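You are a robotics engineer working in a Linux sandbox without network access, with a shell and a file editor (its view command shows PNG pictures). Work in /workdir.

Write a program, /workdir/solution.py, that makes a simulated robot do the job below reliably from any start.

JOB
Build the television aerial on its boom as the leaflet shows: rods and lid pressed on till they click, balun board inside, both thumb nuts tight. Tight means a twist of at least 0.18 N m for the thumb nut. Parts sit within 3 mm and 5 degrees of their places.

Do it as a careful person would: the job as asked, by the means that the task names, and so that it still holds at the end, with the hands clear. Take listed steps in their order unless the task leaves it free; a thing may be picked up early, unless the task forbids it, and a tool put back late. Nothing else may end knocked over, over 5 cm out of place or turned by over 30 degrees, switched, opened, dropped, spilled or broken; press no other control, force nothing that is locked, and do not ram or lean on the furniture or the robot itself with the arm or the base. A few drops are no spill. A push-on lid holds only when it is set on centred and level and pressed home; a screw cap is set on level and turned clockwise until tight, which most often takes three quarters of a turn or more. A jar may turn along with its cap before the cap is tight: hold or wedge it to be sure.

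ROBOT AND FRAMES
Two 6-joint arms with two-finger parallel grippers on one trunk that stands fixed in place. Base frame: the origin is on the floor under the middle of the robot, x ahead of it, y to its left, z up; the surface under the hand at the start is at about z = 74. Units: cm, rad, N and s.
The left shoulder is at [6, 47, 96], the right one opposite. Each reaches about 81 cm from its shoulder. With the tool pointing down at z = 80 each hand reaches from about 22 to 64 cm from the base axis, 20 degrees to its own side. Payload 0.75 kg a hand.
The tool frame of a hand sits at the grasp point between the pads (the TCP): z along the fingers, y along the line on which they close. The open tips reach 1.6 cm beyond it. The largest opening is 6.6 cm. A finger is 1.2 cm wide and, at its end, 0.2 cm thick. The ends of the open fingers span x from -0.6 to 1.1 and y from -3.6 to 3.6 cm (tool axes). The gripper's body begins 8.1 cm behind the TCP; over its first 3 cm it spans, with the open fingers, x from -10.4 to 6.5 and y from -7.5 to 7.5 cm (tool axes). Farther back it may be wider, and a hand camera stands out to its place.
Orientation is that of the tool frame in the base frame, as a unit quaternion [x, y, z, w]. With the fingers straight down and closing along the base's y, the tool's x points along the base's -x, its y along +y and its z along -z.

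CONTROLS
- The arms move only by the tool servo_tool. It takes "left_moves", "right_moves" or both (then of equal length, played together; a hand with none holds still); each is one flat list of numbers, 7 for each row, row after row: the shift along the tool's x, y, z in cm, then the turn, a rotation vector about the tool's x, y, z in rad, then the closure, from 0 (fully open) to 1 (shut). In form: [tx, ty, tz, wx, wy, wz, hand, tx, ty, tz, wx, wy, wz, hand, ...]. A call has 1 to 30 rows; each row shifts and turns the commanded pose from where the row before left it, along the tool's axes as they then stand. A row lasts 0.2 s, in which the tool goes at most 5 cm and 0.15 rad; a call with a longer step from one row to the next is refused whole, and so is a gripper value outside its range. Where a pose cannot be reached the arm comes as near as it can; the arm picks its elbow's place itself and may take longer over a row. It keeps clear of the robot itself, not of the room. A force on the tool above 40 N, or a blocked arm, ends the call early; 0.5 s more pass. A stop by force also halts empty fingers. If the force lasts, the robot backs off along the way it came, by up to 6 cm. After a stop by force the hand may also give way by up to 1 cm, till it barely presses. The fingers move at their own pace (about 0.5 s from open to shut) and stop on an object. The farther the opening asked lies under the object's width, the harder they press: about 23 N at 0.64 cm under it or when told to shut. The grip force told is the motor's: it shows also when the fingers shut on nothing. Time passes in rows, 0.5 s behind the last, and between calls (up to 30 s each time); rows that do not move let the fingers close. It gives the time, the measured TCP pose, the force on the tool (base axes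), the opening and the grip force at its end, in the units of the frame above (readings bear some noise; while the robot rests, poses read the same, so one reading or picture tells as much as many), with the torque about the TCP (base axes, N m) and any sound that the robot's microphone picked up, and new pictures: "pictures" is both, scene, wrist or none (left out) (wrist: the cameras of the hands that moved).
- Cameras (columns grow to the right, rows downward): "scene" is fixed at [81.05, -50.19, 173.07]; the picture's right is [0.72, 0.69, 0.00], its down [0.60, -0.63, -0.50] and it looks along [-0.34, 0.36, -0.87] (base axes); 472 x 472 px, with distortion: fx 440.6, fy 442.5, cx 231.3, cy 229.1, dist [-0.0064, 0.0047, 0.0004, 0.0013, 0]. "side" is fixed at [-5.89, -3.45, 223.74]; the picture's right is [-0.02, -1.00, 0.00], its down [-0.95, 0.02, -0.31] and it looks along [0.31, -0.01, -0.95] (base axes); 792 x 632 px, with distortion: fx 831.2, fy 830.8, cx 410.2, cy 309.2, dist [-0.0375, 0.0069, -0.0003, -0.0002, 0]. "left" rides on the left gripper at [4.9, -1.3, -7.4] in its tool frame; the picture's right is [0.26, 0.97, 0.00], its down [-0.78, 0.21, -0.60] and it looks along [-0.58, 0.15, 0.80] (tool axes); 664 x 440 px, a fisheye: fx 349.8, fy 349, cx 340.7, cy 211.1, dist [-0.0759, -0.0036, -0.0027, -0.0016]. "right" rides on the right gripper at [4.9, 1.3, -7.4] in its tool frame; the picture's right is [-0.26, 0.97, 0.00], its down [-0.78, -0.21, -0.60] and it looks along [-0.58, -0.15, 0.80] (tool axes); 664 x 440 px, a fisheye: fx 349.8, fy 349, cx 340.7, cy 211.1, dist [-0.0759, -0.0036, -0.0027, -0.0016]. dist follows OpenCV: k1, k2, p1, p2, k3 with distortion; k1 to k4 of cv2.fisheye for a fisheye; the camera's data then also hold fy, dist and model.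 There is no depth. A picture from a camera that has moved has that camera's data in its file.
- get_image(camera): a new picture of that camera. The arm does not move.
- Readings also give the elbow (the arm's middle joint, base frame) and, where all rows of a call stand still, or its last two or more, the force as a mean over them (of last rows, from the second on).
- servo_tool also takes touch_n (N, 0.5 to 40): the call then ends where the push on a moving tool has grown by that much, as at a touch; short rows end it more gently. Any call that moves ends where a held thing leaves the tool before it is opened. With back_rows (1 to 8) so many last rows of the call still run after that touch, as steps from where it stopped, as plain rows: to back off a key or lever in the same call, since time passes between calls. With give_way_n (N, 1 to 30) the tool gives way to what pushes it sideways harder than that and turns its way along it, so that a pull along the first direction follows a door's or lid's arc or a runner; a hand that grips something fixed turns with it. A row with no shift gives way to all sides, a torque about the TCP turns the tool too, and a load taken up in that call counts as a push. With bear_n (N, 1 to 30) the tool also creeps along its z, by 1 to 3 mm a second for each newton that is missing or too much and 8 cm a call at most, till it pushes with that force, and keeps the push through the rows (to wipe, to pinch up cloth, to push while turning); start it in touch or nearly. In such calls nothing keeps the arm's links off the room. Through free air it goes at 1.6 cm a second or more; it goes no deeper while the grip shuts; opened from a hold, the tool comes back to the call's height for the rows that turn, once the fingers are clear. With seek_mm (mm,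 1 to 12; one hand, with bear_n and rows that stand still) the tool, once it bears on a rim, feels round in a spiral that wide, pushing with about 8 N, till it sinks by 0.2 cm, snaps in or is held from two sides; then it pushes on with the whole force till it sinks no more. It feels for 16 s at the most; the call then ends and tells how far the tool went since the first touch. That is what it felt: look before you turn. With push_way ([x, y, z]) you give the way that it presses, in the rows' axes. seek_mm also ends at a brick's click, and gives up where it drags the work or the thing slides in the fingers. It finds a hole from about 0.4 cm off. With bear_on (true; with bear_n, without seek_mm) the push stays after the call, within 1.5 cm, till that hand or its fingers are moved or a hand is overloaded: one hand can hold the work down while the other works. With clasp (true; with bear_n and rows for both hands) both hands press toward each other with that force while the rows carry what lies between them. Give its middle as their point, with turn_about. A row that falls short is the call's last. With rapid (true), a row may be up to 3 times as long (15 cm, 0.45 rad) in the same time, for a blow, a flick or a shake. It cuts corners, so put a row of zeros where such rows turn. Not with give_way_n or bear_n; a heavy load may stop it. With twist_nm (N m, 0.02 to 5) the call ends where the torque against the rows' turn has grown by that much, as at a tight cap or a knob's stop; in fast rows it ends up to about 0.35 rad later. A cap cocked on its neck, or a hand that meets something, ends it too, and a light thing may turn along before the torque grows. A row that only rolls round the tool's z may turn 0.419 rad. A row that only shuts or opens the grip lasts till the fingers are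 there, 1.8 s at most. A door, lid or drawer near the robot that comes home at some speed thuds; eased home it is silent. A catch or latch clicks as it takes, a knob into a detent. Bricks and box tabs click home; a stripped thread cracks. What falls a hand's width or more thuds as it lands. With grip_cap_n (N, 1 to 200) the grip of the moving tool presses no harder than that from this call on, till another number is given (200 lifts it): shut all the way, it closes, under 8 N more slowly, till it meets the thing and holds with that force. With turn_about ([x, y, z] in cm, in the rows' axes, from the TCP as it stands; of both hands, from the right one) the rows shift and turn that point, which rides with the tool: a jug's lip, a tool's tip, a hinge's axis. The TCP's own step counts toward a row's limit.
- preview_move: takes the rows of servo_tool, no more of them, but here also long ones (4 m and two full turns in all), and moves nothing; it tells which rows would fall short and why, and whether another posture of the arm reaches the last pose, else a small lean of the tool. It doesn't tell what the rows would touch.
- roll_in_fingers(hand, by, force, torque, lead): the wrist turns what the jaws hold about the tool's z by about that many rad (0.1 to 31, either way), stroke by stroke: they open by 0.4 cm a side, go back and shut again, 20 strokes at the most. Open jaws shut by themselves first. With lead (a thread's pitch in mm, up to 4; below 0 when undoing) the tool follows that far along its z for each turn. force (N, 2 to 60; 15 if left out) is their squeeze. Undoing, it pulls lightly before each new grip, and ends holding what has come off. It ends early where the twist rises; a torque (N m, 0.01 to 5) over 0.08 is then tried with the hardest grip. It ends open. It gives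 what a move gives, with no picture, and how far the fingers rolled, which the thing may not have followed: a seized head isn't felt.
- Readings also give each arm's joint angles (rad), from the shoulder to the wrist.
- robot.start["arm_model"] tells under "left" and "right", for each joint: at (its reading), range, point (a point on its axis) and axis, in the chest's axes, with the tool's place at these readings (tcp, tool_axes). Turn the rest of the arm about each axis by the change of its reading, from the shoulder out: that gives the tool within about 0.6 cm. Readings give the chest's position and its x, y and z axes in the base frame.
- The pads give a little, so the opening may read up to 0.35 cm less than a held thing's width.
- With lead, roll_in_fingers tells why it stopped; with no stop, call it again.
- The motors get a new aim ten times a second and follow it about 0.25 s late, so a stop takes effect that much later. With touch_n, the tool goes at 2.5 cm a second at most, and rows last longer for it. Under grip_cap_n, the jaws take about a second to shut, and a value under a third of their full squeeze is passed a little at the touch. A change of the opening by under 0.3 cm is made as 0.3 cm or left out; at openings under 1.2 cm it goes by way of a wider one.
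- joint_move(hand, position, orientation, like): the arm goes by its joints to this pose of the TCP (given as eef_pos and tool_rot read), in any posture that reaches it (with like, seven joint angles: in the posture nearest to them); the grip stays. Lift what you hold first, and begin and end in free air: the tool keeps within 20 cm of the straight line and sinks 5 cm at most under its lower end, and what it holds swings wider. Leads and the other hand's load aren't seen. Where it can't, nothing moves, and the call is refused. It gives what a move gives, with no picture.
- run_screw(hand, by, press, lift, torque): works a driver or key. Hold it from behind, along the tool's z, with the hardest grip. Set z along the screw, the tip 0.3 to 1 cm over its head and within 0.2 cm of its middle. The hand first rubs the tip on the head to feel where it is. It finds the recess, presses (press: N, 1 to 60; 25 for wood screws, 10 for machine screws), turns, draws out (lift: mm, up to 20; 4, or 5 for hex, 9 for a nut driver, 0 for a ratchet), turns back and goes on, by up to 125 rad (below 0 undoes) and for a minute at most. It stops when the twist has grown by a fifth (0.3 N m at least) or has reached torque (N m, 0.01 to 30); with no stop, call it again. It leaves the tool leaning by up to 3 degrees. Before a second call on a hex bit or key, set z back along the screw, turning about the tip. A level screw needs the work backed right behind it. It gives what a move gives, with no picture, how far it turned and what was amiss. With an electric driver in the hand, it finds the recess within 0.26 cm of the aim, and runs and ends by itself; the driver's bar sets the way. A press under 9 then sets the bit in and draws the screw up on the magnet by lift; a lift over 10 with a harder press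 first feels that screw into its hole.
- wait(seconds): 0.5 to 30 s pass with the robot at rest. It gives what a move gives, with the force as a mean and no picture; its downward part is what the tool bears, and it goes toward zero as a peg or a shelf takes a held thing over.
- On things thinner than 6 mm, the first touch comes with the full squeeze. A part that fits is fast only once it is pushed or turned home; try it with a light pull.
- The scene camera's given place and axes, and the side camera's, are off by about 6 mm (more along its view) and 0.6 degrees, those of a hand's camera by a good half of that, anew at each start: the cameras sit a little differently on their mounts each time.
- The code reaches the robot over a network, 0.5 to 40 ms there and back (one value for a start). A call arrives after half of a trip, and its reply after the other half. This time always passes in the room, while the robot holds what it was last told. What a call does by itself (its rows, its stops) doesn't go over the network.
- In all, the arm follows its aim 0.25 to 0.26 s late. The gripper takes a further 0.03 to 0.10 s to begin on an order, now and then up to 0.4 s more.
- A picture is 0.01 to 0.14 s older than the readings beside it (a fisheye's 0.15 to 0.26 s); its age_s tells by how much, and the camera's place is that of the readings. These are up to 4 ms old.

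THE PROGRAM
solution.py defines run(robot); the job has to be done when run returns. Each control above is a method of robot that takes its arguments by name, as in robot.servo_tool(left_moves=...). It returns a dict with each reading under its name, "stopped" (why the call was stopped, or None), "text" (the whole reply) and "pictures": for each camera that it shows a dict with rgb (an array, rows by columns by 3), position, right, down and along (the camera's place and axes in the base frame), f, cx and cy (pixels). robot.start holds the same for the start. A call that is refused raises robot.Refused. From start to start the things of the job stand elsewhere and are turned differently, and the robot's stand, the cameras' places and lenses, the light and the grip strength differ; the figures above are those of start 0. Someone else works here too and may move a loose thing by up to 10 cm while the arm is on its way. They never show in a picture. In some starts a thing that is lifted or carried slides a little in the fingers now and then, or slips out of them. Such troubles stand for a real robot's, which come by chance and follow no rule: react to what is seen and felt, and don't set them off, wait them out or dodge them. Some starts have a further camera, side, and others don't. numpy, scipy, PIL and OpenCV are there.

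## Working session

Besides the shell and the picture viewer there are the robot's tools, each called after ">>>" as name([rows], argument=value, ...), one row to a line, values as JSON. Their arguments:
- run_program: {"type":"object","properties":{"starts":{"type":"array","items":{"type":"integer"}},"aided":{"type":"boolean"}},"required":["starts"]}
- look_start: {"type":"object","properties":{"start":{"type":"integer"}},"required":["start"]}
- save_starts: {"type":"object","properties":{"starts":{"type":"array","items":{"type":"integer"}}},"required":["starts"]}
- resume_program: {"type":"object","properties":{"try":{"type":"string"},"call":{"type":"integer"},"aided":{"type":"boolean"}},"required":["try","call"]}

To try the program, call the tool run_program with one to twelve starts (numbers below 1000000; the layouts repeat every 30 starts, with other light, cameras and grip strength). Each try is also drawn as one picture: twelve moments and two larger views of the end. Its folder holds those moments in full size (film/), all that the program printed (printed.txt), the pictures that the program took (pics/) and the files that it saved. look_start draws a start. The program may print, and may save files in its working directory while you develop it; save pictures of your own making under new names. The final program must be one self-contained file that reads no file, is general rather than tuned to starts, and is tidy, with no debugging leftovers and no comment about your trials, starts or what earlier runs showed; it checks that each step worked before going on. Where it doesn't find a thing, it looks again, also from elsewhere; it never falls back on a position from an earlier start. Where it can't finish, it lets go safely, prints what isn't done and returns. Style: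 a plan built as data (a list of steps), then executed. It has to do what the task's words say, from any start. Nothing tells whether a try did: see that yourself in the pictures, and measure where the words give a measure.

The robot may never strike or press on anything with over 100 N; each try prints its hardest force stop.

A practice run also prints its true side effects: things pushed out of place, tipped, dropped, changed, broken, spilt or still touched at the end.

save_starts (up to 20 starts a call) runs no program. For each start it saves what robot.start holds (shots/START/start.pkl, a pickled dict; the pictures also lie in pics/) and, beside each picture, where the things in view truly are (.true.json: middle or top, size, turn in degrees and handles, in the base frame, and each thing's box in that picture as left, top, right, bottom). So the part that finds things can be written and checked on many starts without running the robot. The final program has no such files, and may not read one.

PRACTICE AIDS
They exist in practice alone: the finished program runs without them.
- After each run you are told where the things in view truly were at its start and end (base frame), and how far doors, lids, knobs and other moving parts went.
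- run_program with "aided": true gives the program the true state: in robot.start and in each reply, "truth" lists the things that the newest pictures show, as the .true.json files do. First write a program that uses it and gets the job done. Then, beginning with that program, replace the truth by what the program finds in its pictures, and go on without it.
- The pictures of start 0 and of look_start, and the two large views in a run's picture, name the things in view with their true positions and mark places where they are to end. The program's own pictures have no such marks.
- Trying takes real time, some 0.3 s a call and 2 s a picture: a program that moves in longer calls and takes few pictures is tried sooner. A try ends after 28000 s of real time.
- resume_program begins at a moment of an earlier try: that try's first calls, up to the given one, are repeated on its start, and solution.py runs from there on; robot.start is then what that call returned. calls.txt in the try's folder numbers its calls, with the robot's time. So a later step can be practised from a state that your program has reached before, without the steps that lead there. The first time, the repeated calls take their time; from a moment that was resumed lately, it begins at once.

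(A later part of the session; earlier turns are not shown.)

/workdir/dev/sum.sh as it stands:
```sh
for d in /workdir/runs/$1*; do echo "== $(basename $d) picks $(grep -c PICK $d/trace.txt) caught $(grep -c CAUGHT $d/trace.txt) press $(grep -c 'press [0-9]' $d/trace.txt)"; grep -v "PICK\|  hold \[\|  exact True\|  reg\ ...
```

```bash
cd /workdir && cp -r src old/src_028 && cat dev/main.py && cat dev/harness.py | head -120
```

```text
_run = run
def run(robot): harness(robot, _run)


# ---- development harness
import pickle, time, io, os, traceback
np.set_printoptions(suppress=True, linewidth=200, precision=2)
class Rec:
    """robot proxy that logs every call"""
    def __init__(s, robot):
        s._r = robot; s.start = robot.start; s.Refused = robot.Refused; s.log = [dict(call='start', args={}, r=robot.start, notes=[])]; s.offset = 0; s.states = {}; s.limit = 2600
    def __getattr__(s, name):
        f = getattr(s._r, name)
        def g(**kw):
            if s.log[-1]['r'].get('t', 0) > s.limit: raise SystemExit('time cap')
            t = time.time(); r = f(**kw); s.log.append(dict(call=name, args=kw, r=r, notes=[], real=time.time() - t)); return r
        return g
    @property
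    def n(s): return s.offset + len(s.log) - 1
    def note(s, **kw): s.log[-1]['notes'].append(kw)
    def say(s, *a): s.note(say=' '.join(str(x) for x in a))
    def save(s):
        L = []
        for e in s.log:
            r = dict(e['r']); 
            if r.get('pictures'): r['pictures'] = {k: dict(p, rgb=cv2.imencode('.png', p['rgb'])[1]) for k, p in r['pictures'].items()}
            L.append(dict(e, r=r))
        pickle.dump(L, open('log.pkl', 'wb')); pickle.dump(s.states, open('states.pkl', 'wb'))
        with open('trace.txt', 'w') as f:
            for i, e in enumerate(s.log):
                r = e['r']
                if r.get('stopped'): f.write('%d %.0f STOP %s\n' % (i + s.offset, r.get('t', 0), r['stopped']))
                for k in r:
                    if 'sound' in k or 'hear' in k: f.write('%d %.0f SOUND %s %s\n' % (i + s.offset, r.get('t', 0), k, r[k]))
                for n in e['notes']:
                    if 'say' in n: f.write('%d %.0f %s\n' % (i + s.offset, r.get('t', 0), n['say']))
REC = None
KIND = {k.name: k for k in KINDS}
def snapshot(b):
    return pickle.loads(pickle.dumps(dict(arms=[{k: v for k, v in a.__dict__.items() if k not in ('robot', 'reply')} for a in b.arms], board=b.bench.board, leaflet=b.bench.fixtures[1][1],
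        parts=[dict(p.__dict__, kind=p.kind.name) for p in b.bench.parts], active=b.active and b.arms.index(b.active),
        held=b.held and b.bench.parts.index(b.held), hold=b.hold, taken_at=b.taken_at)))
def make_bench(board, leaflet=None):
    b = Bench.__new__(Bench); leaflet = board @ pose([0, 22, -.8]) if leaflet is None else leaflet
    b.board, b.parts, b.certainty, b.fixtures, b.sky = board, [], 1, [(BOOM, board), (LEAFLET, leaflet)], Space(raised(board, 12.5), [(LEAFLET, raised(leaflet, 8))])
    return b
def restore(robot, s):
    b = Builder.__new__(Builder); b.robot, b.plan, b.shunned = robot, PLAN, []
    b.wanted = {kind: sum(len(step.seats) for step in PLAN if step.kind is kind) for kind in KINDS}
    b.arms = []
    for d in s['arms']:
        a = Arm.__new__(Arm); a.popped = False; a.__dict__.update(pickle.loads(pickle.dumps(d))); a.robot, a.reply = robot, getattr(robot, 'start', None); b.arms.append(a)
    b.bench = make_bench(s['board'], s.get('leaflet'))
    for d in s['parts']:
        p = Part(KIND[d['kind']], d['T']); p.__dict__.update(dict(d, kind=p.kind)); b.bench.parts.append(p)
    b.active = None if s['active'] is None else b.arms[s['active']]
    b.held = None if s['held'] is None else b.bench.parts[s['held']]; b.hold = s['hold']; b.taken_at = s.get('taken_at')
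    return b
def hook(cls, name, before=None, after=None):
    static = isinstance(cls.__dict__[name], staticmethod); f = getattr(cls, name)
    def g(*a, **kw):
        c = before(*a, **kw) if before and REC else None
        r = f(*a, **kw)
        if after and REC: after(r, c, *a, **kw)
        return r
    setattr(cls, name, staticmethod(g) if static else g)
def mm(d): return '[%s|%s]' % (' '.join('%.1f' % (10 * x) for x in d[:3]), ' '.join('%.1f' % (x / DEG) for x in d[3:]))
def lean(T): return int(angle(T[:3, 2], -Z) / DEG)
def keep(b, **kw): REC.states[REC.n] = dict(snapshot(b), **kw)
def _pick(b, part, hop): REC.say('PICK', part.kind.name, hop.arm.side, 'at', part.T[:2, 3].round(), 'lean', lean(part.T @ hop.grasp.T), lean(hop.target @ hop.grasp.T), 'w', hop.grasp.width, 'to', hop.target[:3, 3].round())
def _reg(r, c, bench, arm, view, others=(), seed=0):
    if others: REC.note(view=arm.side, camera=view.camera, things=[(p.kind.name, p.T) for p in bench.parts], board=bench.board, leaflet=bench.fixtures[1][1], seat=arm.seat, q=view.q); d = log6(inv(c) @ view.camera); (norm(d[:3]) > .3 or norm(d[3:]) > .6 * DEG) and REC.say('  reg', int(r), mm(d))
def _exact(r, c, bench, part, view):
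    f = refine(part.kind, part.T, [view], bench.board, bench.things(part)); REC.note(part=(part.kind.name, part.T)); REC.say('  exact', r, mm(log6(inv(c) @ part.T)), 'sup %.2f fill %.2f n %d' % (f.support, f.fill, f.edges))
def _hold(r, c, bench, arm, view, kind, hold):
    REC.note(hold=(kind.name, hold if r is None else r.T), hold0=hold); REC.say('  hold', None if r is None else mm(log6(inv(pose(FINGERTIP)) @ r.T @ inv(hold) @ pose(FINGERTIP))) + ' sup %.2f fill %.2f n %d' % (r.support, r.fill, r.edges), 'w', arm.width)
def _settle(r, c, arm, T, *a, **k): REC.note(settle=(REC.n - c, log6(inv(T) @ arm.tool)))
hook(Builder, 'pick', _pick); hook(Builder, 'advance', lambda b, step: keep(b, at='advance'))
hook(Builder, 'check_hold', lambda b, arm: keep(b, at='hold'))
hook(Bench, 'register', lambda bench, arm, view, *a, **k: arm.camera_at(view.q), _reg)
hook(Bench, 'place_exactly', lambda bench, part, view: part.T, _exact); hook(Bench, 'find_hold', None, _hold)
hook(Arm, 'settle', lambda *a, **k: REC.n, _settle)
hook(Bench, 'take_stock', None, lambda r, c, bench, *a, **k: REC.say('stock', len(bench.parts)))
hook(Bench, 'calibrate', None, lambda r, c, bench, arm, views: REC.say('calibrated', arm.side, int(r), len(views), arm.error[:3], arm.error[ZEROS] / DEG))
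def _where(b, arm, seat): return mm(log6(inv(seat) @ arm.tool @ b.hold))
hook(Builder, 'pass_gate', lambda *a: REC.n, lambda r, c, b, arm, T, seat, gate: REC.say('gate' if r else 'CAUGHT', REC.n - c, _where(b, arm, seat), arm.force))
hook(Builder, 'lean_on', None, lambda r, c, b, arm, seat, force: REC.say('press', force, _where(b, arm, seat), arm.reply[arm.side + '_mean force']))
hook(Bench, 'find_on_seat', None, lambda r, c, bench, part, view, seat: REC.say('FITTED', mm(log6(inv(seat) @ r.T)), np.round(r[1:], 2)))
hook(Space, 'sweep', None, lambda r, c, *a: REC.say('sweep', np.round(r, 1)))
hook(Builder, 'spin_down', None, lambda r, c, b, arm, begin, stroke, idle: REC.say('stroke stop', r, '%.0f' % (len(idle) * stroke), arm.twist.round(2)))
def _tight(r, c, b, arm, begin, stroke, idle):
    REC.say('twists', r, '%.2f' % idle, np.round([abs(np.dot(e['r'][arm.side + '_wrist_torque'], arm.read_pose(e['r'])[:3, 2])) - idle for e in REC.log[c:]][-8:], 2))
hook(Builder, 'tighten', lambda *a: len(REC.log), _tight)
_print = print
def print(*a):
    REC.say(*a) if REC else _print(*a)
def harness(robot, main, resume=None):
    global REC
    REC = Rec(robot)
    try:
        if resume:
            REC.offset = resume[1]; main(restore(REC, pickle.load(open('/workdir/runs/%s/states.pkl' % resume[0], 'rb'))[resume[1]]))
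        else: main(REC)
    except BaseException: REC.say(traceback.format_exc()); _print(traceback.format_exc()[-600:])
    finally: REC.save()
```

>>> run_program(starts=[81,82,84,85,86], aided=true)

```text
start 81: the program ran to its end; ended at 1473 s after 757 calls; force stops 0; side effects: none; picture: runs/028_start81/film.png
truly, at the start (base frame, cm): dipole middle [51.3, 32.8, 76.2], turned 83.0 degrees; balun board middle [31.6, 16.2, 75.9], turned -1.0 degrees; reflector grid middle [49.0, -37.3, 80.2], turned -90.0 degrees; short director rod middle [34.0, 23.9, 75.7], turned -83.0 degrees; short director rod middle [34.0, 4.0, 75.7], turned 114.0 degrees; short director rod middle [33.3, -19.6, 75.7], turned 67.0 degrees; short director rod middle [32.1, -47.9, 75.6], turned -90.0 degrees; long director rod middle [58.6, 19.3, 75.7], turned -144.0 degrees; long director rod middle [54.8, 1.3, 75.7], turned -13.0 degrees; long director rod middle [55.7, -20.0, 75.7], turned 31.0 degrees; long director rod middle [47.5, -44.5, 75.7], turned 89.0 degrees; dipole lid middle [32.1, 41.9, 76.1], turned -26.0 degrees; thumb nut middle [35.9, -28.6, 76.1], turned 101.0 degrees; thumb nut middle [37.4, -10.9, 76.1], turned 118.0 degrees; aerial boom middle [46.0, -2.5, 80.0], turned -90.0 degrees; blue job board middle [46.0, -2.5, 74.4], turned -90.0 degrees
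truly, at the end (base frame, cm): dipole middle [45.9, -16.7, 83.7], turned -90.0 degrees; balun board middle [46.0, -15.0, 85.2], turned -90.0 degrees; reflector grid middle [45.9, -26.0, 83.5], turned -90.0 degrees; short director rod middle [46.0, 9.2, 83.9], turned 90.0 degrees; short director rod middle [46.1, 23.0, 83.9], turned 90.0 degrees; short director rod middle [46.0, 18.4, 83.9], turned 90.0 degrees; short director rod middle [46.0, 13.8, 83.9], turned 90.0 degrees; long director rod middle [46.0, 4.6, 83.9], turned 90.0 degrees; long director rod middle [46.0, 0.0, 83.9], turned 90.0 degrees; long director rod middle [46.0, -4.6, 83.9], turned 90.0 degrees; long director rod middle [46.0, -9.2, 83.9], turned 90.0 degrees; dipole lid middle [45.9, -15.1, 85.7], turned 90.0 degrees; thumb nut middle [45.9, -28.2, 85.8], turned 53.0 degrees; thumb nut middle [45.9, -19.5, 85.8], turned 55.0 degrees

start 82: the program ran to its end; ended at 1373 s after 669 calls; force stops 0; side effects: none; picture: runs/028_start82/film.png
truly, at the start (base frame, cm): dipole middle [60.0, 29.9, 76.2], turned -98.0 degrees; balun board middle [30.0, 28.9, 75.9], turned 140.0 degrees; reflector grid middle [49.0, -42.3, 80.2], turned -90.0 degrees; short director rod middle [32.7, -4.0, 75.7], turned -73.0 degrees; short director rod middle [32.2, -11.0, 75.7], turned 93.0 degrees; short director rod middle [30.6, -23.8, 75.7], turned -2.0 degrees; short director rod middle [37.4, -52.6, 75.7], turned -135.0 degrees; long director rod middle [53.8, 2.3, 75.7], turned -17.0 degrees; long director rod middle [59.7, -5.5, 76.3], turned 0.0 degrees; long director rod middle [59.7, -23.5, 76.3], turned 0.0 degrees; long director rod middle [54.0, -48.0, 76.3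], turned 90.0 degrees; dipole lid middle [40.9, 38.0, 76.0], turned -155.0 degrees; thumb nut middle [36.4, -24.7, 76.1], turned 71.0 degrees; thumb nut middle [34.7, -30.3, 76.1], turned 94.0 degrees; aerial boom middle [46.0, -7.5, 80.0], turned -90.0 degrees; blue job board middle [46.0, -7.5, 74.4], turned -90.0 degrees
truly, at the end (base frame, cm): dipole middle [46.0, -21.6, 83.7], turned -90.0 degrees; balun board middle [46.0, -20.0, 85.2], turned 90.0 degrees; reflector grid middle [46.4, -43.5, 80.2], turned -75.0 degrees; short director rod middle [46.1, 13.4, 83.9], turned 90.0 degrees; short director rod middle [46.1, 18.0, 83.9], turned 90.0 degrees; short director rod middle [46.1, 4.2, 83.9], turned 90.0 degrees; short director rod middle [46.1, 8.8, 83.9], turned 90.0 degrees; long director rod middle [46.1, -0.4, 83.9], turned 90.0 degrees; long director rod middle [46.0, -5.0, 83.9], turned 90.0 degrees; long director rod middle [46.0, -9.6, 83.9], turned 90.0 degrees; long director rod middle [46.0, -14.2, 83.9], turned -90.0 degrees; dipole lid middle [46.0, -20.0, 85.7], turned 90.0 degrees; thumb nut middle [46.0, -24.5, 85.8], turned 81.0 degrees; thumb nut middle [35.0, -30.2, 76.1], turned 11.0 degrees
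truly, parts that move: brown mailer right inner wall turns from 90 (shut) to 0 (open) degrees: 0 at the start, 0 to 0 on the way, 0 at the end

start 84: the program ran to its end; ended at 1545 s after 799 calls; force stops 0; side effects: none; picture: runs/028_start84/film.png
truly, at the start (base frame, cm): dipole middle [55.7, 27.0, 76.2], turned 89.0 degrees; balun board middle [28.4, 30.2, 75.7], turned -168.0 degrees; reflector grid middle [49.0, -42.3, 80.2], turned -90.0 degrees; short director rod middle [33.4, 17.5, 75.7], turned -78.0 degrees; short director rod middle [28.0, 2.2, 75.4], turned -180.0 degrees; short director rod middle [33.6, -10.4, 75.7], turned 64.0 degrees; short director rod middle [32.6, -54.9, 75.5], turned -111.0 degrees; long director rod middle [58.2, 13.2, 75.7], turned -162.0 degrees; long director rod middle [59.7, -5.5, 76.3], turned 0.0 degrees; long director rod middle [53.2, -16.9, 75.7], turned 3.0 degrees; long director rod middle [56.2, -51.3, 75.7], turned 92.0 degrees; dipole lid middle [40.4, 38.6, 75.9], turned 155.0 degrees; thumb nut middle [32.2, -31.2, 76.1], turned 164.0 degrees; thumb nut middle [36.1, -20.9, 76.1], turned 86.0 degrees; aerial boom middle [46.0, -7.5, 80.0], turned -90.0 degrees; blue job board middle [46.0, -7.5, 74.4], turned -90.0 degrees
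truly, at the end (base frame, cm): dipole middle [46.0, -21.7, 83.7], turned -90.0 degrees; balun board middle [46.0, -20.0, 85.2], turned -90.0 degrees; reflector grid middle [45.9, -31.0, 83.5], turned -90.0 degrees; short director rod middle [46.0, 8.8, 83.9], turned 90.0 degrees; short director rod middle [46.0, 13.4, 83.9], turned 90.0 degrees; short director rod middle [46.0, 18.0, 83.9], turned 90.0 degrees; short director rod middle [46.0, 4.2, 83.9], turned 90.0 degrees; long director rod middle [46.0, -14.2, 83.9], turned 90.0 degrees; long director rod middle [46.0, -5.0, 83.9], turned -90.0 degrees; long director rod middle [46.0, -9.6, 83.9], turned 90.0 degrees; long director rod middle [46.0, -0.4, 83.9], turned 90.0 degrees; dipole lid middle [46.0, -20.1, 85.7], turned 90.0 degrees; thumb nut middle [46.0, -33.2, 85.8], turned 53.0 degrees; thumb nut middle [46.0, -24.5, 85.8], turned 55.0 degrees
truly, parts that move: brown mailer right inner wall turns from 90 (shut) to 0 (open) degrees: 0 at the start, 0 to 0 on the way, 0 at the end

start 85: the program ran to its end; ended at 1800 s after 829 calls; force stops 0; side effects: none; picture: runs/028_start85/film.png
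truly, at the start (base frame, cm): dipole middle [50.5, 26.9, 76.2], turned -90.0 degrees; balun board middle [48.5, 35.1, 75.9], turned 148.0 degrees; reflector grid middle [49.0, -42.3, 80.2], turned -90.0 degrees; short director rod middle [27.1, 11.0, 75.6], turned -157.0 degrees; short director rod middle [32.0, -6.5, 75.7], turned -26.0 degrees; short director rod middle [31.9, -19.3, 75.7], turned -81.0 degrees; short director rod middle [32.8, -50.9, 75.7], turned -165.0 degrees; long director rod middle [59.4, 13.3, 75.7], turned 14.0 degrees; long director rod middle [56.9, -4.9, 75.7], turned 154.0 degrees; long director rod middle [69.1, -43.6, 74.9], turned -4.0 degrees; long director rod middle [54.0, -48.0, 76.3], turned 90.0 degrees; dipole lid middle [33.2, 25.0, 76.1], turned -95.0 degrees; thumb nut middle [39.6, -3.4, 76.1], turned 1.0 degrees; thumb nut middle [29.2, -39.0, 76.1], turned 57.0 degrees; aerial boom middle [46.0, -7.5, 80.0], turned -90.0 degrees; blue job board middle [46.0, -7.5, 74.4], turned -90.0 degrees
truly, at the end (base frame, cm): dipole middle [46.0, -21.7, 83.7], turned -90.0 degrees; balun board middle [46.1, -20.0, 85.2], turned -90.0 degrees; reflector grid middle [46.1, -31.0, 83.5], turned -90.0 degrees; short director rod middle [46.0, 4.2, 83.9], turned 90.0 degrees; short director rod middle [46.0, 8.8, 83.9], turned 90.0 degrees; short director rod middle [46.0, 18.0, 83.9], turned 90.0 degrees; short director rod middle [46.0, 13.4, 83.9], turned 90.0 degrees; long director rod middle [46.0, -0.4, 83.9], turned 90.0 degrees; long director rod middle [46.0, -9.6, 83.9], turned 90.0 degrees; long director rod middle [46.0, -5.0, 83.9], turned 90.0 degrees; long director rod middle [46.0, -14.2, 83.9], turned -90.0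 degrees; dipole lid middle [46.0, -20.1, 85.7], turned 90.0 degrees; thumb nut middle [46.0, -33.2, 85.8], turned 51.0 degrees; thumb nut middle [46.0, -24.5, 85.8], turned 40.0 degrees

start 86: the program ran to its end; ended at 1461 s after 796 calls; force stops 0; side effects: none; picture: runs/028_start86/film.png
truly, at the start (base frame, cm): dipole middle [50.5, 26.9, 76.2], turned -90.0 degrees; balun board middle [30.2, 26.8, 75.9], turned 22.0 degrees; reflector grid middle [49.0, -42.3, 80.2], turned -90.0 degrees; short director rod middle [29.7, 10.2, 75.7], turned 21.0 degrees; short director rod middle [32.6, -1.5, 75.7], turned -126.0 degrees; short director rod middle [30.6, -50.7, 75.7], turned 108.0 degrees; short director rod middle [34.4, -31.2, 75.7], turned 86.0 degrees; long director rod middle [54.6, 12.7, 75.7], turned -11.0 degrees; long director rod middle [54.4, -9.3, 75.7], turned -179.0 degrees; long director rod middle [62.7, -29.7, 75.7], turned -121.0 degrees; long director rod middle [60.8, -54.2, 75.3], turned -90.0 degrees; dipole lid middle [42.1, 37.3, 76.1], turned 114.0 degrees; thumb nut middle [36.8, -15.6, 76.1], turned 40.0 degrees; thumb nut middle [30.7, -41.1, 76.1], turned 167.0 degrees; aerial boom middle [46.0, -7.5, 80.0], turned -90.0 degrees; blue job board middle [46.0, -7.5, 74.4], turned -90.0 degrees
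truly, at the end (base frame, cm): dipole middle [46.0, -21.6, 83.7], turned -90.0 degrees; balun board middle [46.0, -19.9, 85.2], turned 90.0 degrees; reflector grid middle [46.0, -30.9, 83.5], turned -90.0 degrees; short director rod middle [46.0, 4.2, 83.9], turned 90.0 degrees; short director rod middle [46.0, 8.8, 83.9], turned 90.0 degrees; short director rod middle [46.0, 18.0, 83.9], turned 90.0 degrees; short director rod middle [46.0, 13.4, 83.9], turned 90.0 degrees; long director rod middle [46.0, -9.6, 83.9], turned 90.0 degrees; long director rod middle [46.0, -14.2, 83.9], turned 90.0 degrees; long director rod middle [46.0, -5.0, 83.9], turned 90.0 degrees; long director rod middle [46.0, -0.4, 83.9], turned 90.0 degrees; dipole lid middle [46.0, -20.0, 85.7], turned 90.0 degrees; thumb nut middle [46.0, -24.5, 85.8], turned 53.0 degrees; thumb nut middle [46.0, -33.2, 85.8], turned 83.0 degrees
truly, parts that move: brown mailer right inner wall turns from 90 (shut) to 0 (open) degrees: 0 at the start, 0 to 0 on the way, 0 at the end
```

```bash
cd /workdir && sh dev/sum.sh 028 40; tail -60 runs/028_start82/trace.txt
```

```text
== 028_start81 picks 36 caught 1 press 25
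548 1120 STOP stopped in row 17 (right hand): the torque grew by the amount asked; the commanded pose is now the measured one
558 1130 twists True 0.07 [-0.07 -0.   -0.05  0.12  0.22  0.22  0.29  0.32]
736 1450 STOP stopped in row 15 (right hand): the torque grew by the amount asked; the commanded pose is now the measured one
753 1465 twists True 0.07 [0.2  0.24 0.28 0.19 0.14 0.26 0.31 0.36]
== 028_start82 picks 35 caught 0 press 22
277 588 STOP stopped in row 5 (left hand): the held thing left the tool; the commanded pose is now the measured one
277 588 press on the four long rods: stopped in row 5 (left hand): the held thing left the tool; the commanded pose is now the measured one
285 605 stock 14
287 616   exact False [0.0 0.0 0.0|0.0 0.0 0.0] sup 0.00 fill 0.00 n 107
287 616 press on the four long rods: the long rod is not where it lay
291 631 stock 14
514 1071 STOP stopped in row 17 (right hand): the torque grew by the amount asked; the commanded pose is now the measured one
528 1083 twists True 0.08 [0.07 0.13 0.16 0.21 0.26 0.28 0.26 0.35]
612 1233 STOP stopped in row 7 (right hand): the held thing left the tool; the commanded pose is now the measured one
612 1233 SOUND heard thud
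612 1233 set the reflector on its stud: stopped in row 7 (right hand): the held thing left the tool; the commanded pose is now the measured one
619 1244 stock 14
622 1259 set the reflector on its stud: the reflector lies differently
630 1279 set the reflector on its stud: missed the reflector
632 1286   exact False [0.0 0.0 0.0|0.0 0.0 0.0] sup 0.31 fill 0.63 n 257
632 1286 set the reflector on its stud: the reflector is not where it lay
636 1301 stock 14
652 1337 set the reflector on its stud: could not set the reflector down
658 1346 set the reflector on its stud: could not set the reflector down
664 1354 set the reflector on its stud: could not set the reflector down
664 1354 set the reflector on its stud: no free way
664 1354 set the reflector on its stud: no free way
664 1354 set the reflector on its stud: no free way
664 1354 set the reflector on its stud: no free way
664 1354 set the reflector on its stud: no free way
664 1354 set the reflector on its stud: no free way
664 1354 Not done: set the reflector on its stud; tighten the reflector's thumb nut
664 1354 withdrawing: no free way
665 1364 STOP stopped in row 5 (right hand): the force on the tool changed by as much as was asked; the commanded pose now lies on the row's line, as far along 
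== 028_start84 picks 45 caught 0 press 25
200 439 STOP stopped in row 24 (right hand): the arm was blocked; the commanded pose is now the measured one
200 439 press on the four short rods: stopped in row 24 (right hand): the arm was blocked; the commanded pose is now the measured one
202 443 STOP stopped in row 4 (right hand): the arm was blocked; the commanded pose is now the measured one
202 443 press on the four short rods: stopped in row 4 (right hand): the arm was blocked; the commanded pose is now the measured one
204 450 STOP stopped in row 20 (right hand): the arm was blocked (forearm on something outside); the commanded pose is now the measured one
204 450 press on the four short rods: stopped in row 20 (right hand): the arm was blocked (forearm on something outside); the commanded pose is now the measured
206 455 STOP stopped in row 6 (right hand): the arm was blocked (forearm on something outside); the commanded pose is now the measured one
206 455 press on the four short rods: stopped in row 6 (right hand): the arm was blocked (forearm on something outside); the commanded pose is now the measured 
208 463 STOP stopped in row 21 (right hand): the arm was blocked; the commanded pose is now the measured one
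208 463 press on the four short rods: stopped in row 21 (right hand): the arm was blocked; the commanded pose is now the measured one
210 467 STOP stopped in row 4 (right hand): the arm was blocked; the commanded pose is now the measured one
210 467 press on the four short rods: stopped in row 4 (right hand): the arm was blocked; the commanded pose is now the measured one
212 474 STOP stopped in row 16 (right hand): the arm was blocked (forearm on something outside); the commanded pose is now the measured one
212 474 press on the four short rods: stopped in row 16 (right hand): the arm was blocked (forearm on something outside); the commanded pose is now the measured
214 478 STOP stopped in row 7 (right hand): the arm was blocked (forearm on something outside); the commanded pose is now the measured one
214 478 press on the four short rods: stopped in row 7 (right hand): the arm was blocked (forearm on something outside); the commanded pose is now the measured 
558 1118 STOP stopped in row 18 (right hand): the torque grew by the amount asked; the commanded pose is now the measured one
570 1128 twists True 0.08 [0.02 0.06 0.12 0.16 0.24 0.26 0.28 0.31]
648 1275 STOP stopped in row 5 (right hand): the held thing left the tool; the commanded pose is now the measured one
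648 1275 set the reflector on its stud: stopped in row 5 (right hand): the held thing left the tool; the commanded pose is now the measured one
655 1286 stock 14
780 1524 STOP stopped in row 5 (right hand): the torque grew by the amount asked; the commanded pose is now the measured one
795 1536 twists True 0.08 [0.23 0.22 0.15 0.11 0.18 0.25 0.3  0.31]
== 028_start85 picks 46 caught 0 press 25
36 126 press on the four short rods: the short rod lies differently
39 154 press on the four short rods: the short rod lies differently
42 181 press on the four short rods: the short rod lies differently
60 250   exact False [0.0 0.0 0.0|0.0 0.0 0.0] sup 0.00 fill 0.00 n 116
60 250 press on the four short rods: the long rod is not where it lay
64 260 stock 14
364 913 press on the four long rods: the long rod lies differently
605 1416 STOP stopped in row 19 (right hand): the torque grew by the amount asked; the commanded pose is now the measured one
619 1428 twists True 0.07 [0.22 0.16 0.16 0.21 0.22 0.25 0.29 0.32]
806 1776 STOP stopped in row 16 (right hand): the torque grew by the amount asked; the commanded pose is now the measured one
825 1792 twists True 0.08 [0.24 0.15 0.09 0.23 0.23 0.25 0.31 0.35]
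== 028_start86 picks 36 caught 1 press 25
412 786 press on the four long rods: missed the long rod
560 1068 STOP stopped in row 17 (right hand): the torque grew by the amount asked; the commanded pose is now the measured one
571 1078 twists True 0.08 [-0.07  0.02  0.16  0.2   0.24  0.29  0.27  0.33]
776 1439 STOP stopped in row 15 (right hand): the torque grew by the amount asked; the commanded pose is now the measured one
792 1452 twists True 0.09 [0.17 0.18 0.23 0.26 0.2  0.22 0.32 0.32]
474 982 press 2 [0.1 -0.4 4.7|-0.1 0.0 0.0] [0.03, 0.08, 4.04]
514 1071 STOP stopped in row 17 (right hand): the torque grew by the amount asked; the commanded pose is now the measured one
514 1071 stroke stop True 38 0.19
528 1083 twists True 0.08 [0.07 0.13 0.16 0.21 0.26 0.28 0.26 0.35]
531 1086 FITTED [0.9 0.7 1.3|-1.0 1.1 -0.1] [ 0.88 62.53  0.95]
531 1086 PICK balun board left at [30. 30.] lean 0 0 w 2.6 to [33.  3. 75.]
534 1096   exact True [0.5 0.3 -2.0|0.7 -0.6 0.3] sup 0.96 fill 0.83 n 110
540 1106   hold [0.8 0.2 -0.2|0.2 0.7 0.2] sup 0.99 fill 0.88 n 136 w 2.49
545 1112 PICK balun board right at [33.  3.] lean 0 0 w 2.6 to [ 47. -19.  84.]
548 1123   exact True [-0.6 -1.6 -1.2|0.1 -0.1 0.3] sup 0.91 fill 0.84 n 106
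559 1138   hold [0.1 -0.1 -0.1|-0.0 0.1 0.2] sup 0.96 fill 0.82 n 131 w 2.49
566 1148 gate 7 [-0.3 -0.6 5.2|0.2 0.1 -0.0] [ 1.3 -0.2  1.8]
568 1151 press 2 [1.1 -0.4 0.2|-0.1 -0.2 -0.0] [-2.29, -1.97, 2.85]
571 1155 FITTED [0.3 -0.6 0.3|0.1 0.0 -0.4] [ 0.9  79.68  0.63]
571 1155 PICK lid left at [41. 39.] lean 10 0 w 5.8 to [33.  3. 75.]
574 1163   exact True [-0.3 -0.3 -0.6|-1.4 1.0 -0.1] sup 0.90 fill 0.97 n 127
580 1176   hold [0.8 0.1 0.4|0.1 -0.1 0.1] sup 1.00 fill 0.98 n 169 w 5.7
584 1180 PICK lid right at [34.  3.] lean 9 9 w 5.8 to [ 47. -19.  84.]
587 1192   exact True [-0.4 -1.2 -0.0|-0.1 -0.3 -0.0] sup 1.00 fill 0.97 n 93
595 1207   hold [0.1 0.1 1.8|-0.2 1.7 -0.0] sup 0.99 fill 0.98 n 161 w 5.7
597 1210 gate 2 [0.3 -0.7 1.7|-0.2 0.0 0.4] [-0.9 -0.9  4.1]
598 1211 press 6 [0.6 -0.4 1.7|-0.1 -0.1 0.2] [-2.69, -2.02, 7.81]
599 1213 SOUND heard snap
599 1213 press 14 [0.7 -0.4 0.3|-0.1 -0.1 0.2] [-0.79, -0.5, 17.44]
603 1217 FITTED [-1.0 -0.3 0.4|0.8 3.1 0.1] [  0.98 137.31   0.99]
603 1217 PICK reflector right at [ 51. -39.] lean 0 0 w 1.7 to [ 48. -27.  78.]
605 1223   exact True [0.4 -0.4 2.4|0.7 -0.5 0.3] sup 0.68 fill 0.92 n 274
612 1233 STOP stopped in row 7 (right hand): the held thing left the tool; the commanded pose is now the measured one
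612 1233 SOUND heard thud
612 1233 set the reflector on its stud: stopped in row 7 (right hand): the held thing left the tool; the commanded pose is now the measured one
619 1244 stock 14
619 1244 PICK reflector right at [ 51. -34.] lean 8 9 w 1.7 to [ 48. -27.  78.]
622 1259   exact True [-3.9 1.3 2.9|-0.0 3.4 -0.3] sup 0.40 fill 0.84 n 215
622 1259 set the reflector on its stud: the reflector lies differently
622 1259 PICK reflector right at [ 51. -34.] lean 3 0 w 1.7 to [ 48. -27.  78.]
624 1269   exact True [8.5 2.4 1.8|2.6 -4.4 0.2] sup 0.47 fill 0.67 n 266
630 1279 set the reflector on its stud: missed the reflector
630 1279 PICK reflector right at [ 51. -35.] lean 1 0 w 1.7 to [ 48. -27.  78.]
632 1286   exact False [0.0 0.0 0.0|0.0 0.0 0.0] sup 0.31 fill 0.63 n 257
632 1286 set the reflector on its stud: the reflector is not where it lay
636 1301 stock 14
636 1301 PICK reflector right at [ 51. -31.] lean 41 49 w 2.5 to [ 48. -40.  75.]
639 1314   exact True [1.4 1.4 2.1|0.5 0.8 -0.6] sup 0.68 fill 0.90 n 524
649 1333   hold [-0.0 0.3 2.5|0.6 0.4 0.3] sup 0.69 fill 0.85 n 410 w 2.55
652 1337 set the reflector on its stud: could not set the reflector down
653 1338   hold [-0.5 0.0 0.7|0.2 -2.4 0.5] sup 0.71 fill 0.85 n 409 w 2.55
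655 1342   hold [-0.1 -0.0 0.2|0.1 0.2 -0.1] sup 0.70 fill 0.83 n 408 w 2.55
658 1346 set the reflector on its stud: could not set the reflector down
659 1347   hold [-0.0 -0.0 -0.0|0.0 -0.6 0.1] sup 0.73 fill 0.84 n 409 w 2.55
661 1350   hold [0.0 0.0 -0.0|0.0 -0.0 0.0] sup 0.70 fill 0.83 n 409 w 2.55
664 1354 set the reflector on its stud: could not set the reflector down
664 1354 set the reflector on its stud: no free way
664 1354 set the reflector on its stud: no free way
664 1354 set the reflector on its stud: no free way
664 1354 set the reflector on its stud: no free way
664 1354 set the reflector on its stud: no free way
664 1354 set the reflector on its stud: no free way
664 1354 Not done: set the reflector on its stud; tighten the reflector's thumb nut
664 1354 withdrawing: no free way
665 1364 STOP stopped in row 5 (right hand): the force on the tool changed by as much as was asked; the commanded pose now lies on the row's line, as far along as the tool got
```

```bash
cd /workdir && cat src/j_work.py
```

```text
# ------------------------------------------------------------------- the work

Step = namedtuple('Step', 'what kind seats fasten')
TIGHT, NUT_MOST_TURN, NUT_GRIP_HEIGHT, NUT_OPENING = 0.18, 56, 3.9, 3.3
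PATIENCE = 26


class Builder:
    """Carries out the steps of a plan: looks, plans the carries, does the first one, and looks again."""

    def __init__(self, robot, plan):
        self.robot, self.plan = robot, plan
        self.arms = [Arm(robot, side) for side in ('left', 'right')]
        self.wanted = {kind: sum(len(step.seats) for step in plan if step.kind is kind) for kind in KINDS}
        self.bench, self.active, self.shunned = None, None, []
        self.held, self.hold, self.taken_at = None, None, None

    # Moving

    def park_pose(self, arm):
        return shifted(DOWN, [30, -arm.sign * 47, 105])

    def travel(self, arm, T, opening=None, space=None, first=()):
        """Takes the tool to T by a free route, which may begin with given postures; the other arm keeps away."""
        if self.active not in (None, arm):
            self.park()
        self.active = arm
        space, end = space or self.bench.space(self.held), arm.joints_for(T)
        load = self.held and (self.held.kind.shape, self.hold)
        width = round(float(arm.width if opening is None else max(opening, 0)), 1)
        if np.isnan(end).any():
            raise Setback('out of reach')
        route = space.route(arm, first[-1] if len(first) else arm.q, end, width, load)
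        if route is None:
            raise Setback('no free way')
        if not len(first):
            arm.regain_step()
        if opening is not None:
            arm.closure = 1 - opening / OPENING
        if not arm.follow(list(first) + route, functools.partial(space.speeds, arm, width, load)):
            raise Setback(arm.reply['stopped'] or 'out of reach')

    def park(self):
        if self.active:
            self.travel(self.active, self.park_pose(self.active))
            self.active = None

    # Finding the parts

    def survey(self):
        """Finds the board, learns each arm's errors from pictures of it, and finds the parts in the same pictures."""
        self.bench, views = Bench(self.robot.start['pictures']['scene']), []
        for arm in self.arms[::-1]:
            self.travel(arm, self.park_pose(arm), OPENING, self.bench.sky)
            self.active = None
        for camera in ('scene', 'side'):
            if self.bench.certainty < 1 and camera in self.robot.start['pictures']:
                other = Bench(self.robot.get_image(camera=camera)['pictures'][camera])
                self.bench = max(self.bench, other, key=lambda bench: bench.certainty)
        for arm in self.arms:
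            own = []
            for aside, ahead, heading, distance in SURVEY:
                T = self.bench.vantage(arm, carry(self.bench.board, [arm.sign * aside, ahead, 0]), heading, distance)
                if T is not None:
                    self.travel(arm, T, OPENING, self.bench.sky)
                    own.append(self.bench.picture(arm))
            self.bench.calibrate(arm, own)
            views += own
            self.travel(arm, self.park_pose(arm), OPENING, self.bench.sky)
            self.active = None
        self.seek_missing(views, self.bench.take_stock(views, self.missing()))

    def missing(self):
        short = {kind: n - sum(p.kind is kind for p in self.bench.parts) for kind, n in self.wanted.items()}
        return {kind: n for kind, n in short.items() if n > 0}

    def seek_missing(self, views, hints, most=16):
        """Looks for parts that are unaccounted for: at the hinted places first, then wherever least has been seen."""
        bench = self.bench
        spots = np.array([(x, y, 0) for x in np.arange(-52, 53, 2) for y in np.arange(-21, 26, 2)], float)
        for shape, T in bench.fixtures:
            spots = spots[shape.depths(carry(inv(T) @ bench.board, spots + 0.5 * Z)).min(1) > 0.5]
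        nearness = np.exp(-(norm(spots[:, None] - spots) / 8) ** 2)
        worth = 0.1 + 0.3 ** bench.sightings(views, spots)
        for _ in range(most):
            if not self.missing():
                return
            for rank, hint in enumerate(hints):
                worth += 10 / (1 + rank) * np.exp(-(norm((carry(bench.board, spots) - hint)[:, :2]) / 7) ** 2)
            spot = spots[(nearness @ worth).argmax()]
            target, fresh = carry(bench.board, spot), []
            arm = min(self.arms, key=lambda a: norm(a.shoulder - target))
            for heading in (-20, 100):
                T = bench.vantage(arm, target, heading, 29)
                if T is not None:
                    self.travel(arm, T, OPENING, bench.sky if bench.sky.clearance(hand_solid(OPENING), arm.tool) > 1 else None)
                    fresh.append(bench.look(arm))
            worth *= 0.3 ** bench.sightings(fresh, spots) * np.where(norm(spots - spot) < 6, 0.3, 1)
            hints = []
            if fresh:
                bench.take_stock(fresh, self.missing(), np.clip(spot[:2] + [[-20], [20]], *WORK_AREA))

    def clear_doubts(self):
        doubted = [p for p in self.bench.parts if p.doubted]
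        self.bench.parts = [p for p in self.bench.parts if not p.doubted]
        self.seek_missing([], [p.T[:3, 3] for p in doubted])

    # Taking and setting down

    def pick(self, part, hop):
        arm, grasp, bench = hop.arm, hop.grasp, self.bench
        space, around, planned = bench.space(), bench.space(part), swung(part.T, grasp) @ grasp.T
        back = planned @ pose(-4.5 * Z)
        if not space.free(arm, arm.joints_for(back[None]), 0.6, grasp.opening):
            back = back @ pose(2 * Z)
        self.shunned.append((arm, planned))
        self.travel(arm, back, grasp.opening)
        if not bench.place_exactly(part, bench.look(arm)):
            raise Setback(f'the {part.kind.name} is not where it lay')
        T = swung(part.T, grasp) @ grasp.T
        far, turned = gap(planned, T)
        if far > 1.5 or turned > 12 * DEG or not around.free(arm, arm.joints_for(T[None]), 0.05, grasp.opening):
            raise Setback(f'the {part.kind.name} lies differently')
        short = T @ pose(-2.0 * Z)
        if arm.line(short, 2) and arm.settle(short, 0.15, 2) and arm.line(T) and arm.settle(T, tries=4):
            if grasp.skew:
                arm.set_opening(0, grip_cap_n=6)
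            arm.set_opening(0, grip_cap_n=200)
            if abs(arm.width - grasp.width + 0.1) < 0.35:
                self.held, self.taken_at = part, T
                self.hold = inv(grasp.T @ exp6(log6(inv(T) @ arm.tool) * [1, 0, 1, 0, 1, 0]))
                self.shunned.pop()
                return
        self.let_go(arm, grasp.opening)
        raise Setback(f'missed the {part.kind.name}')

    def carry_over(self, arm, target, offset):
        """Lifts the held part and brings it near the target; looks at how it is held and where the hand truly is."""
        part, space = self.held, self.bench.space(self.held)
        shifts = space.lift(arm, arm.tool, round(float(arm.width), 1), (part.kind.shape, self.hold))
        lift = arm.joints_for(shifted(arm.tool, np.outer([1, 2], Z) if shifts is None else shifts))
        self.travel(arm, shifted(target @ inv(self.hold), offset), first=lift[~np.isnan(lift[:, 0])] if arm.in_step else ())
        return self.check_hold(arm)

    def check_hold(self, arm):
        """Looks at the held part; False where it seems to be there but cannot be made out."""
        part = self.held
        if arm.width < 0.3:
            raise Setback(f'the {part.kind.name} has slipped out')
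        view = self.bench.picture(arm)
        find = self.bench.find_hold(arm, view, part.kind, self.hold)
        self.hold = find.T if find else self.hold
        part.T = arm.tool @ self.hold
        self.bench.look(arm, view, part)
        return bool(find)

    def let_go(self, arm, opening):
        """Opens the fingers and draws them back."""
        arm.set_opening(opening)
        self.held = None
        arm.line(arm.tool @ pose(-2.5 * Z), 1.5)

    def aim(self, arm, target, opening):
        """The tool's pose that puts the held part, as it is held now, at the target."""
        T = target @ inv(self.hold)
        if not self.bench.space(self.held).free(arm, arm.joints_for(T[None]), 0, opening):
            raise Setback(f'the {self.held.kind.name} has slid too far in the fingers')
        return T

    def set_down(self, part, hop):
        arm, space = hop.arm, self.bench.space(part)
        way = space.way_out(arm, hop.target @ hop.grasp.T, hop.grasp.width, (part.kind.shape, self.hold))
        offset = 2 * (Z if way is None else way)
        self.carry_over(arm, hop.target, offset)
        T = self.aim(arm, hop.target, hop.grasp.opening)
        if gap(arm.tool, shifted(T, offset))[1] > 4 * DEG:
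            arm.line(shifted(T, offset))
        if not (arm.line(raised(T, 0.05)) and arm.settle(T, 0.15, 2)):
            raise Setback(f'could not set the {part.kind.name} down')
        part.T = shifted(hop.target, ((arm.tool @ self.hold)[:3, 3] - hop.target[:3, 3]) * [1, 1, 0])
        part.vetted = False
        self.let_go(arm, hop.grasp.opening)

    def move(self, part, hop):
        self.pick(part, hop)
        self.set_down(part, hop)

    def empty_hand(self, plainly):
        """After a setback: sets down what the hand holds, if need be back where it was taken, or notes that it is lost."""
        arm, part = self.active, self.held
        if arm.width > 0.3 and not plainly:
            self.check_hold(arm)
            width, space = round(float(arm.width) + 0.1, 1), self.bench.space(part)
            source = End(part.T, None, (arm, Grasp(inv(self.hold), width, min(width + 1.2, OPENING), 0, None)))
            goals = [End(T, space) for step in self.plan if step.kind is part.kind for T in self.open_seats(step)]
            chain = plan_hops(self.arms, part.kind, [source], goals, space) or plan_harder(self.arms, part.kind, [source], [], space)
            if chain:
                return self.set_down(part, chain.hops[0])
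        if arm.width > 0.3 and gap(arm.tool, self.taken_at)[0] > 1:
            self.travel(arm, raised(self.taken_at, 3))
            short = BOARD_TOP - carry(self.taken_at @ self.hold, part.kind.shape.corners)[:, 2].min()
            arm.line(raised(self.taken_at, np.clip(short, 0.2, 1.5)), 0.8)
        part.T, part.doubted = arm.tool @ self.hold, True
        self.let_go(arm, min(max(arm.width, 2) + 1.2, OPENING))

    # Fitting

    def height(self, arm, seat):
        return (arm.tool @ self.hold)[2, 3] - seat[2, 3]

    def pass_gate(self, arm, T, seat, gate):
        """Lines the held part up just above where it may catch, and lets it down past there, feeling round if it does."""
        above, below = raised(T, gate + 0.3), raised(T, gate - 0.55)

        def through():
            return self.height(arm, seat) < gate - 0.3

        for radius in (0.15, 0.25):
            if through() or not (arm.line(above) and arm.settle(above, 0.09, 3, self.hold[:3, 3], 0.3)):
                break
            arm.line(below, 0.4, slack=0.13)
            if not through():
                circle = carry(turn(Z, np.arange(9) * np.pi / 4), radius * X)
                arm.follow(arm.joints_for(shifted(below, np.vstack([circle, 0 * X]))), 0.8 * radius)
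        return through()

    def lower(self, arm, seat, gates):
        """Lets the held part down past these heights over its seat; where it catches, looks again and tries anew."""
        for attempt in range(3):
            if attempt and not self.check_hold(arm):
                break
            T = self.aim(arm, seat, round(float(arm.width) + 0.6, 1))
            if all(self.pass_gate(arm, T, seat, gate) for gate in gates):
                return T
            self.back_off(arm, seat)
        raise Setback(f'the {self.held.kind.name} does not go on')

    def back_off(self, arm, seat):
        arm.line(raised(arm.tool, self.held.kind.gates[0] + 1 - self.height(arm, seat)), 0.8)

    def lean_on(self, arm, seat, force):
        arm.press(raised(seat @ inv(self.hold), self.height(arm, seat) - 0.1), force, self.hold[:3, 3])

    def press_till_click(self, arm, seat, forces):
        for force in forces:
            if not arm.clicked:
                self.lean_on(arm, seat, force)
        arm.press(arm.tool, 0, self.hold[:3, 3])
        return arm.clicked

    def take_higher(self, arm):
        """Takes a part that rests on its seat anew, so that the fingertips cannot bear on the seat."""
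        T, resting = raised(arm.tool, 0.3), arm.tool @ self.hold
        arm.set_opening(arm.width + 0.7)
        if arm.line(T):
            arm.settle(T)
        arm.set_opening(0)
        self.hold = inv(arm.tool) @ resting

    def press_on(self, arm, seat):
        """Presses the part on till it clicks."""
        arm.clicked = False
        T = self.lower(arm, seat, self.held.kind.gates)
        if self.height(arm, seat) > 0.3:
            arm.line(raised(T, 0.1), 0.5)
        if not self.press_till_click(arm, seat, (6, 14, 20)) and self.height(arm, seat) < 0.25:
            self.take_higher(arm)
        if not (arm.clicked or self.press_till_click(arm, seat, (14, 23, 32))):
            self.back_off(arm, seat)
            raise Setback(f'the {self.held.kind.name} does not click')

    def rest_on(self, arm, seat):
        """Lets the part down till its seat bears it."""
        T = self.lower(arm, seat, self.held.kind.gates)
        arm.line(raised(T, 0.05), 0.5)
        self.lean_on(arm, seat, 2)
        if self.height(arm, seat) > 0.3:
            self.back_off(arm, seat)
            raise Setback(f'the {self.held.kind.name} does not go home')

    def screw_on(self, arm, seat):
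        """Starts the nut on its stud, and turns it down stroke by stroke till it is tight."""
        grip = frame(carry(seat, NUT_GRIP_HEIGHT * Z), (seat @ inv(self.hold))[:3, 1], -Z)
        back, forth = self.bench.space(self.held).sweep(arm, grip, NUT_OPENING)
        turns = [seat @ turn(Z, -a) for a in (np.clip(forth - 1.2, back, 0), min(forth, 1.2))]
        self.lower(arm, turns[0], NUT.gates)
        for S in turns:
            self.lean_on(arm, S, 2)
        begin, idle = grip @ turn(Z, back), [0.08]
        for _ in range(3):
            if not self.spin_down(arm, begin, forth - back, idle):
                break
            if self.tighten(arm, begin, forth - back, np.median(idle)):
                return
        self.back_off(arm, seat)
        raise Setback('the thumb nut does not get tight')

    @staticmethod
    def regrip(arm, begin, within):
        """Lets go of the nut, rolls back to where a stroke begins, and takes it anew."""
        arm.set_opening(NUT_OPENING)
        arm.regain_step()
        arm.roll(arm.sign * (arm.joints_for(begin)[5] - arm.command[5]))
        arm.settle(begin, within, 3, upright=0.4)
        arm.set_opening(0)

    def spin_down(self, arm, begin, stroke, idle):
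        """Turns the nut till it meets its seat, and notes the twist that the joint reads while it runs free."""
        for turned in np.arange(0, NUT_MOST_TURN, max(stroke, 0.5)):
            self.regrip(arm, begin, 0.15 if turned else 0.1)
            if not arm.roll(stroke, 0.4 if turned + stroke < 27 else 0.2, twist_nm=0.1):
                return True
            idle.append(arm.twist)
        return False

    def tighten(self, arm, begin, stroke, idle):
        """Turns on in small steps till the twist is well over the mark, or the fingers slip with enough of it."""
        self.regrip(arm, begin, 0.1)
        twists = []
        for _ in range(min(16, int(stroke / 0.05))):
            arm.roll(0.05)
            twists.append(arm.twist - idle)
            if sum(twists[-2:]) / 2 > TIGHT + 0.11:
                break
        return sum(twists[-3:]) / 3 > TIGHT + 0.03

    def fit_on(self, part, hop, fasten):
        """Takes the part, fastens it on its seat, and checks that it has stayed there."""
        arm, seat, name = hop.arm, hop.target, part.kind.name
        self.pick(part, hop)
        self.shunned.append((arm, seat @ hop.grasp.T))
        if not self.carry_over(arm, seat, (part.kind.gates[0] + 1) * Z):
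            raise Setback(f'cannot make out how the {name} is held')
        fasten(self, arm, seat)
        part.T = seat
        self.let_go(arm, min(hop.grasp.width + 0.8, OPENING))
        find = self.bench.find_on_seat(part, self.bench.look(arm, held=part), seat)
        if find.fill < 0.3:
            part.doubted = True
            raise Setback(f'the {name} has not stayed in its place')
        far, turned = gap(seat @ pose(part.kind.shape.centre), find.T @ pose(part.kind.shape.centre))
        if fasten is Builder.rest_on and convincing(find) and (far > 0.35 or turned > 5 * DEG):
            part.T = find.T
            raise Setback(f'the {name} sits askew')
        part.fitted = True
        self.shunned.pop()

    def press_again(self, arm):
        """After a pop near this arm: presses the clipped parts once more, till the one that has come loose clicks."""
        clipped = [step.kind for step in self.plan if step.fasten is Builder.press_on]
        for part in sorted((p for p in self.bench.parts if p.fitted and p.kind in clipped), key=lambda p: gap(p.T, arm.tool)[0]):
            seat = End(part.T, self.bench.space(part))
            chain = plan_hops(self.arms, part.kind, [seat], [seat], seat.around)
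            if chain and len(chain.hops) == 1:
                hop = chain.hops[0]
                self.pick(part, hop)
                hop.arm.clicked = False
                clicked, part.T = self.press_till_click(hop.arm, seat.T, (6, 14, 20)), seat.T
                self.let_go(hop.arm, min(hop.grasp.width + 0.8, OPENING))
                if clicked:
                    break
        arm.popped = False

    # Steps

    def seats(self, step):
        return [self.bench.board @ pose(seat) for seat in step.seats]

    def open_seats(self, step):
        return [T for T in self.seats(step)
                if not any(p.fitted and p.kind is step.kind and gap(p.T, T)[0] < 1 for p in self.bench.parts)]

    def early_hop(self, part):
        """A carry that the part needs now, because the aerial would stand in the way by the time of its turn; or None."""
        bench, kind = self.bench, part.kind
        last = max(k for k, step in enumerate(self.plan) if step.kind is kind)
        built = [(step.kind.shape, T) for step in self.plan[:last] for T in self.seats(step)]
        seats = self.open_seats(self.plan[last])
        goals = [End(T, Space(bench.board, bench.fixtures + built)) for T in seats]
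        built += [(kind.shape, T) for T in self.seats(self.plan[last]) if len(seats) > 1]
        gone = [p for p in bench.loose() if p.kind not in [step.kind for step in self.plan[last + 1:]]]
        then = bench.space(part, *gone, more=built)
        late = plan_hops(self.arms, kind, [End(part.T, then)], goals, then)
        if late and late.cost < 11.5 * len(late.hops) + 3:
            return None
        source, now = End(part.T, bench.space(part)), bench.space(part, more=built)
        early = plan_harder(self.arms, kind, [source], goals, now, self.shunned)
        if early and len(early.hops) > 1:
            return early.hops[0] if not late or early.cost < late.cost - 3 else None
        aside = None if late else plan_harder(self.arms, kind, [source], [], now, self.shunned)
        return aside and aside.hops[0]

    def look_ahead(self):
        """Moves the loose parts that would get out of reach to where they can be had later."""
        def distance(part):
            return abs(carry(inv(self.bench.board), part.T[:3, 3])[1])

        for part in sorted(self.bench.loose(), key=distance, reverse=True):
            if not part.vetted:
                hop = self.early_hop(part)
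                if hop:
                    self.move(part, hop)
                part.vetted = True

    def best_chain(self, step, *ignored):
        bench, loose = self.bench, self.bench.loose(step.kind)
        space = bench.space(*ignored, *loose if len(loose) == 1 else ())
        return loose and (plan_hops if ignored else plan_harder)(
            self.arms, step.kind, [End(p.T, bench.space(p, *ignored)) for p in loose],
            [End(T, space) for T in self.open_seats(step)], space, self.shunned)

    def make_room(self, step):
        """Moves aside a part that keeps the hands from the step's parts, their seats or a place in between."""
        bench = self.bench
        spots = np.array([T[:3, 3] for T in [p.T for p in bench.loose(step.kind)] + self.open_seats(step)])
        others = [p for p in bench.loose() if p.kind is not step.kind]
        for part in sorted(others, key=lambda p: norm(carry(p.T, p.kind.shape.cloud)[:, None] - spots).min()):
            chain = self.best_chain(step, part)
            if chain:
                needed = [thing for hop in chain.hops for T in (hop.source, hop.target)
                          for thing in ((step.kind.shape, T), (hand_solid(hop.grasp.opening), T @ hop.grasp.T))]
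                source = End(part.T, bench.space(part))
                aside = plan_harder(self.arms, part.kind, [source], [], bench.space(more=needed), self.shunned)
                if aside:
                    self.move(part, aside.hops[0])
                    part.vetted = True
                    return
        for part in bench.loose(step.kind):
            part.doubted = True
        raise Setback(f'no way to bring a {step.kind.name} to its place')

    def advance(self, step):
        """Does the first carry of the best chain that brings one more of the step's parts to its seat."""
        chain = self.best_chain(step)
        if not chain:
            return self.make_room(step)
        part, hop = self.bench.loose(step.kind)[chain.first], chain.hops[0]
        if len(chain.hops) > 1:
            self.move(part, hop)
            part.vetted = True
        else:
            self.fit_on(part, hop, step.fasten)

    def complete(self, step):
        """Works at a step till all its seats are filled, or till too many carries and setbacks have come without a gain."""
        effort, stuck = Counter(), 0
        while (left := len(self.open_seats(step))) and effort[left] < PATIENCE:
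            effort[left] += 1
            try:
                if self.held:
                    stuck += 1
                    self.empty_hand(plainly=stuck > 2)
                stuck = 0
                for arm in self.arms:
                    if arm.popped:
                        self.press_again(arm)
                self.clear_doubts()
                self.look_ahead()
                self.advance(step)
            except Setback as setback:
                print(f'{step.what}: {setback}')
                effort[left] += 1
        return not left

    def withdraw(self):
        """Lets go of whatever is held, and takes the hands clear."""
        for last_resort in (False, True):
            try:
                if self.held and last_resort:
                    self.active.line(raised(self.active.tool, BOARD_TOP + 3 - self.active.tool[2, 3]), 0.5, touch_n=10)
                    self.let_go(self.active, OPENING)
                elif self.held:
                    self.empty_hand(plainly=True)
                return self.park()
            except Setback as setback:
                print(f'withdrawing: {setback}')
        self.active.line(raised(self.active.tool, 12))
```

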